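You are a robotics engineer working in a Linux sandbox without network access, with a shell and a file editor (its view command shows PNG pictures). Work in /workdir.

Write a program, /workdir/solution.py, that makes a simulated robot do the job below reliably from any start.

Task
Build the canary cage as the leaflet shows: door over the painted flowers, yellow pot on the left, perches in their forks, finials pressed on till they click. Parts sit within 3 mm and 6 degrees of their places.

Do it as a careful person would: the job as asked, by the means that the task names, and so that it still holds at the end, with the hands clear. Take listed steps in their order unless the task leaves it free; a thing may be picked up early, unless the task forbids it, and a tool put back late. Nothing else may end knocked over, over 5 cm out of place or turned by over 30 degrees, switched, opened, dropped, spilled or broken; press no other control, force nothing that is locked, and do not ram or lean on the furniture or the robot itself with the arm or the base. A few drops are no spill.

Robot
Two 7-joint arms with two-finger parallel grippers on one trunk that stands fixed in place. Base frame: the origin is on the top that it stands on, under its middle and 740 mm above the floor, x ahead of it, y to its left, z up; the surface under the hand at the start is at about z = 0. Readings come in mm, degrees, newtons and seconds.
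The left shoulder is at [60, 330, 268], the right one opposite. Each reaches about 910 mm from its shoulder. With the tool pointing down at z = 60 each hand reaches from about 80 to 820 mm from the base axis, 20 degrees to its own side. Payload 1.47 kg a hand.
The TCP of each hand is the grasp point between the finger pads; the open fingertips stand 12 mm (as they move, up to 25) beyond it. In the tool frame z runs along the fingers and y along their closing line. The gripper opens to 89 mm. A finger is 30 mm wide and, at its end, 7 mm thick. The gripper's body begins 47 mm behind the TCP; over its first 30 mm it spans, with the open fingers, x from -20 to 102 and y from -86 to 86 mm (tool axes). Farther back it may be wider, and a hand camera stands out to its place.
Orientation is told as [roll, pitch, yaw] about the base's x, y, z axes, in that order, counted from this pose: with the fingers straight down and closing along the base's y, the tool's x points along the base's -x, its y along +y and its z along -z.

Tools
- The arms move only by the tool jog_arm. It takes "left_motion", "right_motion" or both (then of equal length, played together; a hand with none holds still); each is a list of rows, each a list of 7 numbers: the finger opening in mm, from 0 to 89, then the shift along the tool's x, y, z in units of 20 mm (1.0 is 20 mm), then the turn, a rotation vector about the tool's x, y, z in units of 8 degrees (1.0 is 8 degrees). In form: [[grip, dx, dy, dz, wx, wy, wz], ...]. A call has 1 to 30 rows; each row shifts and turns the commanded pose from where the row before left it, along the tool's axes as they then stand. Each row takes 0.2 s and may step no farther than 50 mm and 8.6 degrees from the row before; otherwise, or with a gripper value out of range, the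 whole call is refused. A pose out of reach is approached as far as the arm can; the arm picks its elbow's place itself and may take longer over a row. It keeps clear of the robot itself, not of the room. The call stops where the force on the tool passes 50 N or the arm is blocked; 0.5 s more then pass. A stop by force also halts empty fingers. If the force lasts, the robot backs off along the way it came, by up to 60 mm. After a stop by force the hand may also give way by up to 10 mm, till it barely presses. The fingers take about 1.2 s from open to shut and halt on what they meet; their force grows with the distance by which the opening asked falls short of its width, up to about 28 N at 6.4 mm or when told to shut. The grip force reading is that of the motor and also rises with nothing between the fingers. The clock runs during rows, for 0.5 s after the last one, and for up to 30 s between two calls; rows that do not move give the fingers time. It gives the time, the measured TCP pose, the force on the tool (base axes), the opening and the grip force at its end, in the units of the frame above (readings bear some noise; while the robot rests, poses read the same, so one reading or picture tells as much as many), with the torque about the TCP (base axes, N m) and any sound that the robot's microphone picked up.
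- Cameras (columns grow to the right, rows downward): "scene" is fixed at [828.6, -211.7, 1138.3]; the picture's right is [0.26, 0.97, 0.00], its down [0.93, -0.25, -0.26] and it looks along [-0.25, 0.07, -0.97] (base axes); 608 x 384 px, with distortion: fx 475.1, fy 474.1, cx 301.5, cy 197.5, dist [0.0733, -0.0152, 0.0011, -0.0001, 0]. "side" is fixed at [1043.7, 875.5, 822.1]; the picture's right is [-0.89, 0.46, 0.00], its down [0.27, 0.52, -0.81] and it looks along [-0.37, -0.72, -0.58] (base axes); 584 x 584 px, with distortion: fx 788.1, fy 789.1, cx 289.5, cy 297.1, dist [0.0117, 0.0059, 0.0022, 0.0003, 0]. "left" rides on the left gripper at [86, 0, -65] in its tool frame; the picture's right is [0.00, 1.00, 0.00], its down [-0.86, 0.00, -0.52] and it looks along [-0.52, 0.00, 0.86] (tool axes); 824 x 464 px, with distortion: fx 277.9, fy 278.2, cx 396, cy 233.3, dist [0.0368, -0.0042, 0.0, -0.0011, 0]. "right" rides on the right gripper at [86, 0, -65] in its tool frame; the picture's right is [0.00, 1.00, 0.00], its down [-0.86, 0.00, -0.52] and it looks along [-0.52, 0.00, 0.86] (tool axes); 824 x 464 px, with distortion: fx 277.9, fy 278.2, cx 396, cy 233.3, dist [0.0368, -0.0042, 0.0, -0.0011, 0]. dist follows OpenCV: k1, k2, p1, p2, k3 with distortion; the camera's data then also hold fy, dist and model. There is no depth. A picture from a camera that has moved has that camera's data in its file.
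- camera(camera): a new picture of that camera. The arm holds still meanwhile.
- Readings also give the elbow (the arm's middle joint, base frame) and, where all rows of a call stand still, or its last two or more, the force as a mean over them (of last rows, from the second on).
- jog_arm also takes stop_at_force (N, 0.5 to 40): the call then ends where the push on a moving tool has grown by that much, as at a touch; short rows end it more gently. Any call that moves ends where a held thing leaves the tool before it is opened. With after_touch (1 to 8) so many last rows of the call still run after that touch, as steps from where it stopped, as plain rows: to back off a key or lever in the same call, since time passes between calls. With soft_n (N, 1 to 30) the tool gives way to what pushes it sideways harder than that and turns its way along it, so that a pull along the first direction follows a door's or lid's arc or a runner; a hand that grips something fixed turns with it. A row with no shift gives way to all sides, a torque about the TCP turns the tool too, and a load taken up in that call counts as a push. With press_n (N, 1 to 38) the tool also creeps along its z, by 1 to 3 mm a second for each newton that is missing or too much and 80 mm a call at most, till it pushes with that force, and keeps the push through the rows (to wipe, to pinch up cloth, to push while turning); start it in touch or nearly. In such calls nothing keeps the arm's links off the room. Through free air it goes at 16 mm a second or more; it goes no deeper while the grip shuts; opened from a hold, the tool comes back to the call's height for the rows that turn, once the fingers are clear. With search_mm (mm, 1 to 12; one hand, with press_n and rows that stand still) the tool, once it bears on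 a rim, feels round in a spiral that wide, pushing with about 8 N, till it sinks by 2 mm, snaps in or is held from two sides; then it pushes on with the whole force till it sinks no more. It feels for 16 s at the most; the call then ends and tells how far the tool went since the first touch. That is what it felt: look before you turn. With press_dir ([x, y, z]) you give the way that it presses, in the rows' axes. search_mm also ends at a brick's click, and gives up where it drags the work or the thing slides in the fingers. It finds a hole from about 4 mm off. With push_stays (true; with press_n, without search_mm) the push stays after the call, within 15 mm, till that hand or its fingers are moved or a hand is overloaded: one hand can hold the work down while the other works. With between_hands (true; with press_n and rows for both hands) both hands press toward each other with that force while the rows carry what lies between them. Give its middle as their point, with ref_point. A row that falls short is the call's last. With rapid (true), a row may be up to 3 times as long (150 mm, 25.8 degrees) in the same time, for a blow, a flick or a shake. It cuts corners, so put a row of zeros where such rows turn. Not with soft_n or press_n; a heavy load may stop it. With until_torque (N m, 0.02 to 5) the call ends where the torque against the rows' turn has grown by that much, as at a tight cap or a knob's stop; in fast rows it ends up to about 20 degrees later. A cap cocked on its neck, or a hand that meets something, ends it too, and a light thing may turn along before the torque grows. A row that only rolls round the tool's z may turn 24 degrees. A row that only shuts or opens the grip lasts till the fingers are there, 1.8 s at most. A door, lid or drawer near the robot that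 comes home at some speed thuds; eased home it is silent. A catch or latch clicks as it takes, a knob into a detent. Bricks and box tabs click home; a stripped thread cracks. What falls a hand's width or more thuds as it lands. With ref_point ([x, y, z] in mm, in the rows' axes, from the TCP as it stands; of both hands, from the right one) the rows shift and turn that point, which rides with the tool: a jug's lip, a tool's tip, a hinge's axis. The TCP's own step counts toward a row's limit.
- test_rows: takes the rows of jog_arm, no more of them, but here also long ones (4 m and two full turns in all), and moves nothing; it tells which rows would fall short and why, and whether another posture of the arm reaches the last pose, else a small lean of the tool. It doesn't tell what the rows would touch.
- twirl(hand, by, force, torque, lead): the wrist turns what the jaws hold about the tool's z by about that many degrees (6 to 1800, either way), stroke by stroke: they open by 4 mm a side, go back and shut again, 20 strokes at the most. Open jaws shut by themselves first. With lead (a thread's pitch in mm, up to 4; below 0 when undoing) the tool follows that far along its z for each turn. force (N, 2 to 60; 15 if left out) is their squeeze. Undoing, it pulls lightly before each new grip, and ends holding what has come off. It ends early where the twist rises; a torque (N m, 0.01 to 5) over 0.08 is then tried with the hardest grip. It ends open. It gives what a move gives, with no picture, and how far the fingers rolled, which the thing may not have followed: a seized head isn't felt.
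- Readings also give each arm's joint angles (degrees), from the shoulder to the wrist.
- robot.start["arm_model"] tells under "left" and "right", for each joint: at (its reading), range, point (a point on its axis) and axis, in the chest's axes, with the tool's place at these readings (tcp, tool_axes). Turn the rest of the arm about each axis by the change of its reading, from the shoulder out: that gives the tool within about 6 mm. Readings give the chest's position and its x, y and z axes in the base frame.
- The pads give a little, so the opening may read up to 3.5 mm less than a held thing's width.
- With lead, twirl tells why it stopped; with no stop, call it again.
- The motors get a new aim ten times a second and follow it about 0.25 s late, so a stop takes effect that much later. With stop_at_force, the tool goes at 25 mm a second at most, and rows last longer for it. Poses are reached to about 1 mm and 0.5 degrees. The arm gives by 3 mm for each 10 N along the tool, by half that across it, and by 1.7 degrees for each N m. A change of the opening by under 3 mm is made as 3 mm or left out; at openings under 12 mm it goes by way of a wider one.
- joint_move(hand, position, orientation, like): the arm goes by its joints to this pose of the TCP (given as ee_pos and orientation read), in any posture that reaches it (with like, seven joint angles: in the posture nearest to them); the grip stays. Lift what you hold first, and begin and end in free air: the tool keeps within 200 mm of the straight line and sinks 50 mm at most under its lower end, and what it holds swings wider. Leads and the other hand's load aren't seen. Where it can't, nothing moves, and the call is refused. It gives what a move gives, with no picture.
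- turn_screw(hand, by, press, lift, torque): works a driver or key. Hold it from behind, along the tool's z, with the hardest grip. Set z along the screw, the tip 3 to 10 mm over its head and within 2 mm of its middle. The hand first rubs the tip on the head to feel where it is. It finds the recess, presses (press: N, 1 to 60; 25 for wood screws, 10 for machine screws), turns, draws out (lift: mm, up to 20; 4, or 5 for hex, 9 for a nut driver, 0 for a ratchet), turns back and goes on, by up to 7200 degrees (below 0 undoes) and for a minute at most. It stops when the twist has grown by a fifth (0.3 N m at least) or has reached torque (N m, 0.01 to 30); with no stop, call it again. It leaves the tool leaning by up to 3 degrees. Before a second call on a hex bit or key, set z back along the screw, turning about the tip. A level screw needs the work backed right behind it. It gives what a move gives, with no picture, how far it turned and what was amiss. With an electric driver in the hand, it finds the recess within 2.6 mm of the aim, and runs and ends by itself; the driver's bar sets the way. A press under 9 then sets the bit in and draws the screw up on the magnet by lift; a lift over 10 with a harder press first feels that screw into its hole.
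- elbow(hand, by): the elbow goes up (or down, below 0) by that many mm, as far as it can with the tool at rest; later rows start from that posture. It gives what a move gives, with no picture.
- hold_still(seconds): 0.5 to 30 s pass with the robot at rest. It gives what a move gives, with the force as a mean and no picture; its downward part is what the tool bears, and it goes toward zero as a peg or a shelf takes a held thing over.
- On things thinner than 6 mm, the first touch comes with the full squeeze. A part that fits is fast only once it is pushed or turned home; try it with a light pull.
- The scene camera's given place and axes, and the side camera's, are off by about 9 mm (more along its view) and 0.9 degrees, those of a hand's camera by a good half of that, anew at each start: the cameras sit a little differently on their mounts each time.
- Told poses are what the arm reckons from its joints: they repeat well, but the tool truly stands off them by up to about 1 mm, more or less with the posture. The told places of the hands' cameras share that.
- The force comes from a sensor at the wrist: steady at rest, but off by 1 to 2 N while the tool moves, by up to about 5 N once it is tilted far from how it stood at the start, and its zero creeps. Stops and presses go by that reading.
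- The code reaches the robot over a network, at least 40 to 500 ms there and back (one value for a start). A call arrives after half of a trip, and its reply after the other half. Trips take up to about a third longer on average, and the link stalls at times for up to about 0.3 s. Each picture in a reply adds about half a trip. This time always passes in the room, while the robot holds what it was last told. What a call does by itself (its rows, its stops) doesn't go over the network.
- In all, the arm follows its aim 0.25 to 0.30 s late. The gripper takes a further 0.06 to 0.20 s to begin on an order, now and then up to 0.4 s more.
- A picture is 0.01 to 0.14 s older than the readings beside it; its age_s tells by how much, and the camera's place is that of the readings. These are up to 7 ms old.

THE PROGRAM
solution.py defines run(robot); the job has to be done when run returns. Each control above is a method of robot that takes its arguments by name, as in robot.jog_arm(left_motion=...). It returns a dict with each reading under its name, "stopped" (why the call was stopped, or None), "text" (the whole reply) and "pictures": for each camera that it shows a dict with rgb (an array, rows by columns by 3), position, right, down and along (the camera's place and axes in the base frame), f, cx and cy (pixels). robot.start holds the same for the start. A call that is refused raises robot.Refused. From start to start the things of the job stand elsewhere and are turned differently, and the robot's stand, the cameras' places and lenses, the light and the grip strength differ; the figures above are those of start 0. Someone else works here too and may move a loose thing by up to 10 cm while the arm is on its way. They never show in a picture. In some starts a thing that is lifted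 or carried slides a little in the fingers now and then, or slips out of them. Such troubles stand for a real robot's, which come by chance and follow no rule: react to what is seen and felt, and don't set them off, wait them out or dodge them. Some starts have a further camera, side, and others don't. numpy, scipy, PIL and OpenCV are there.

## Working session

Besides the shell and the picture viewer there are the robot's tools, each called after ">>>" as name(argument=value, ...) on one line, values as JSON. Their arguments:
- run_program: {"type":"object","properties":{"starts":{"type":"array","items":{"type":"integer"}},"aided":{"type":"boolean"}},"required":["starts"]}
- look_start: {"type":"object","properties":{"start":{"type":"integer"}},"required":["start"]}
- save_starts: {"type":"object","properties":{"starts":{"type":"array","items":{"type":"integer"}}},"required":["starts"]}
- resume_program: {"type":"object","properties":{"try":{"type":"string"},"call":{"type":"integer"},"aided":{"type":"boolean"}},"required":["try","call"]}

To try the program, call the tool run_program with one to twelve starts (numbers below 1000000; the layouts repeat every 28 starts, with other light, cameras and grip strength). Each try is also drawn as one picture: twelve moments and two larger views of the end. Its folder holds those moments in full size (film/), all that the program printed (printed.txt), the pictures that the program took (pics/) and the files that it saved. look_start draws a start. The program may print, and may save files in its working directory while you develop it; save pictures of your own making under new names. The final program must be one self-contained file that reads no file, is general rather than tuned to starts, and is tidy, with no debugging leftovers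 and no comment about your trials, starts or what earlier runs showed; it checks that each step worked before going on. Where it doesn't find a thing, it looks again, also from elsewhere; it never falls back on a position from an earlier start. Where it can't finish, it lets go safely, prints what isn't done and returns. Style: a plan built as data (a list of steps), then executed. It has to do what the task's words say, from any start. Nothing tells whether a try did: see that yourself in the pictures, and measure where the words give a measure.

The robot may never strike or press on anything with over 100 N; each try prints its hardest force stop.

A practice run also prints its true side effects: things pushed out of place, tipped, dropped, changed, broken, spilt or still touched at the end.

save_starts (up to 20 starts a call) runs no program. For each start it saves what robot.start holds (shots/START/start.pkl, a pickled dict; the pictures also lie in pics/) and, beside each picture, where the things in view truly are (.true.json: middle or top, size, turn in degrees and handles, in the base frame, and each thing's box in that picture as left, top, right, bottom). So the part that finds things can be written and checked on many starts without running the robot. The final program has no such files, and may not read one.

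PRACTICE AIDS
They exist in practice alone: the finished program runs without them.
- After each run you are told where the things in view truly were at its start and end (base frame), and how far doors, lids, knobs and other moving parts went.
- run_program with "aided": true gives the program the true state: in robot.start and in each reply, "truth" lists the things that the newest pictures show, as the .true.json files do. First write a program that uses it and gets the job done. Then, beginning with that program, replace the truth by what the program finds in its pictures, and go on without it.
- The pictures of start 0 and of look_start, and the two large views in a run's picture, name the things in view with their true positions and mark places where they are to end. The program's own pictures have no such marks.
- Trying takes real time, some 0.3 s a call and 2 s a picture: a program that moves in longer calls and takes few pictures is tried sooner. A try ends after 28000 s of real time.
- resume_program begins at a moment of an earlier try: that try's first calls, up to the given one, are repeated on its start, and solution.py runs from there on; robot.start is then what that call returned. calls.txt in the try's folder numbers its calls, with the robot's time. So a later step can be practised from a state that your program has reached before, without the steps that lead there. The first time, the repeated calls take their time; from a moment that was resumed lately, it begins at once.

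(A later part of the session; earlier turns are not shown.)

View /workdir/runs/045_start140/film.png

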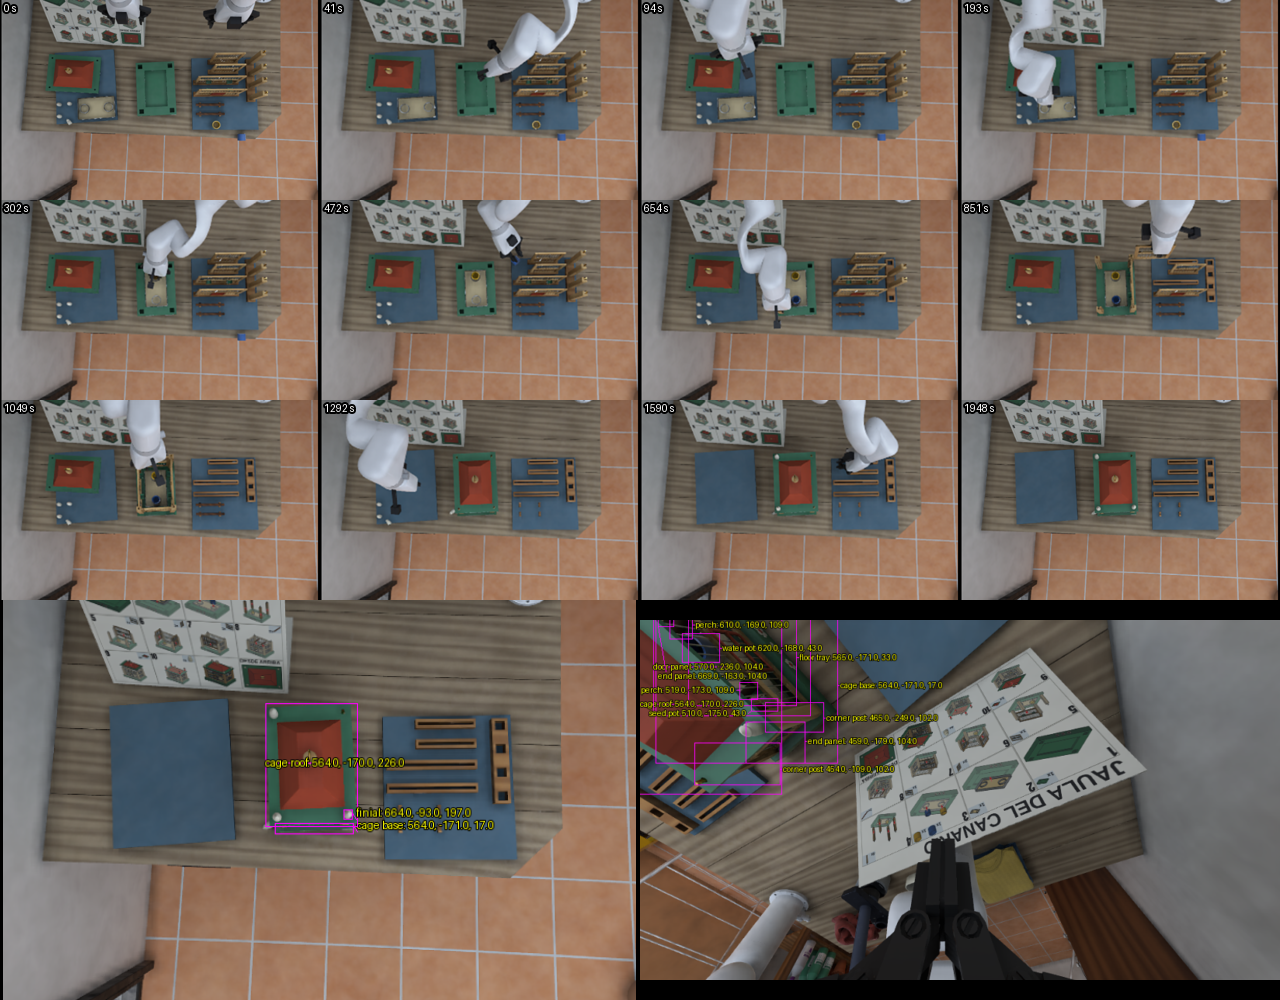

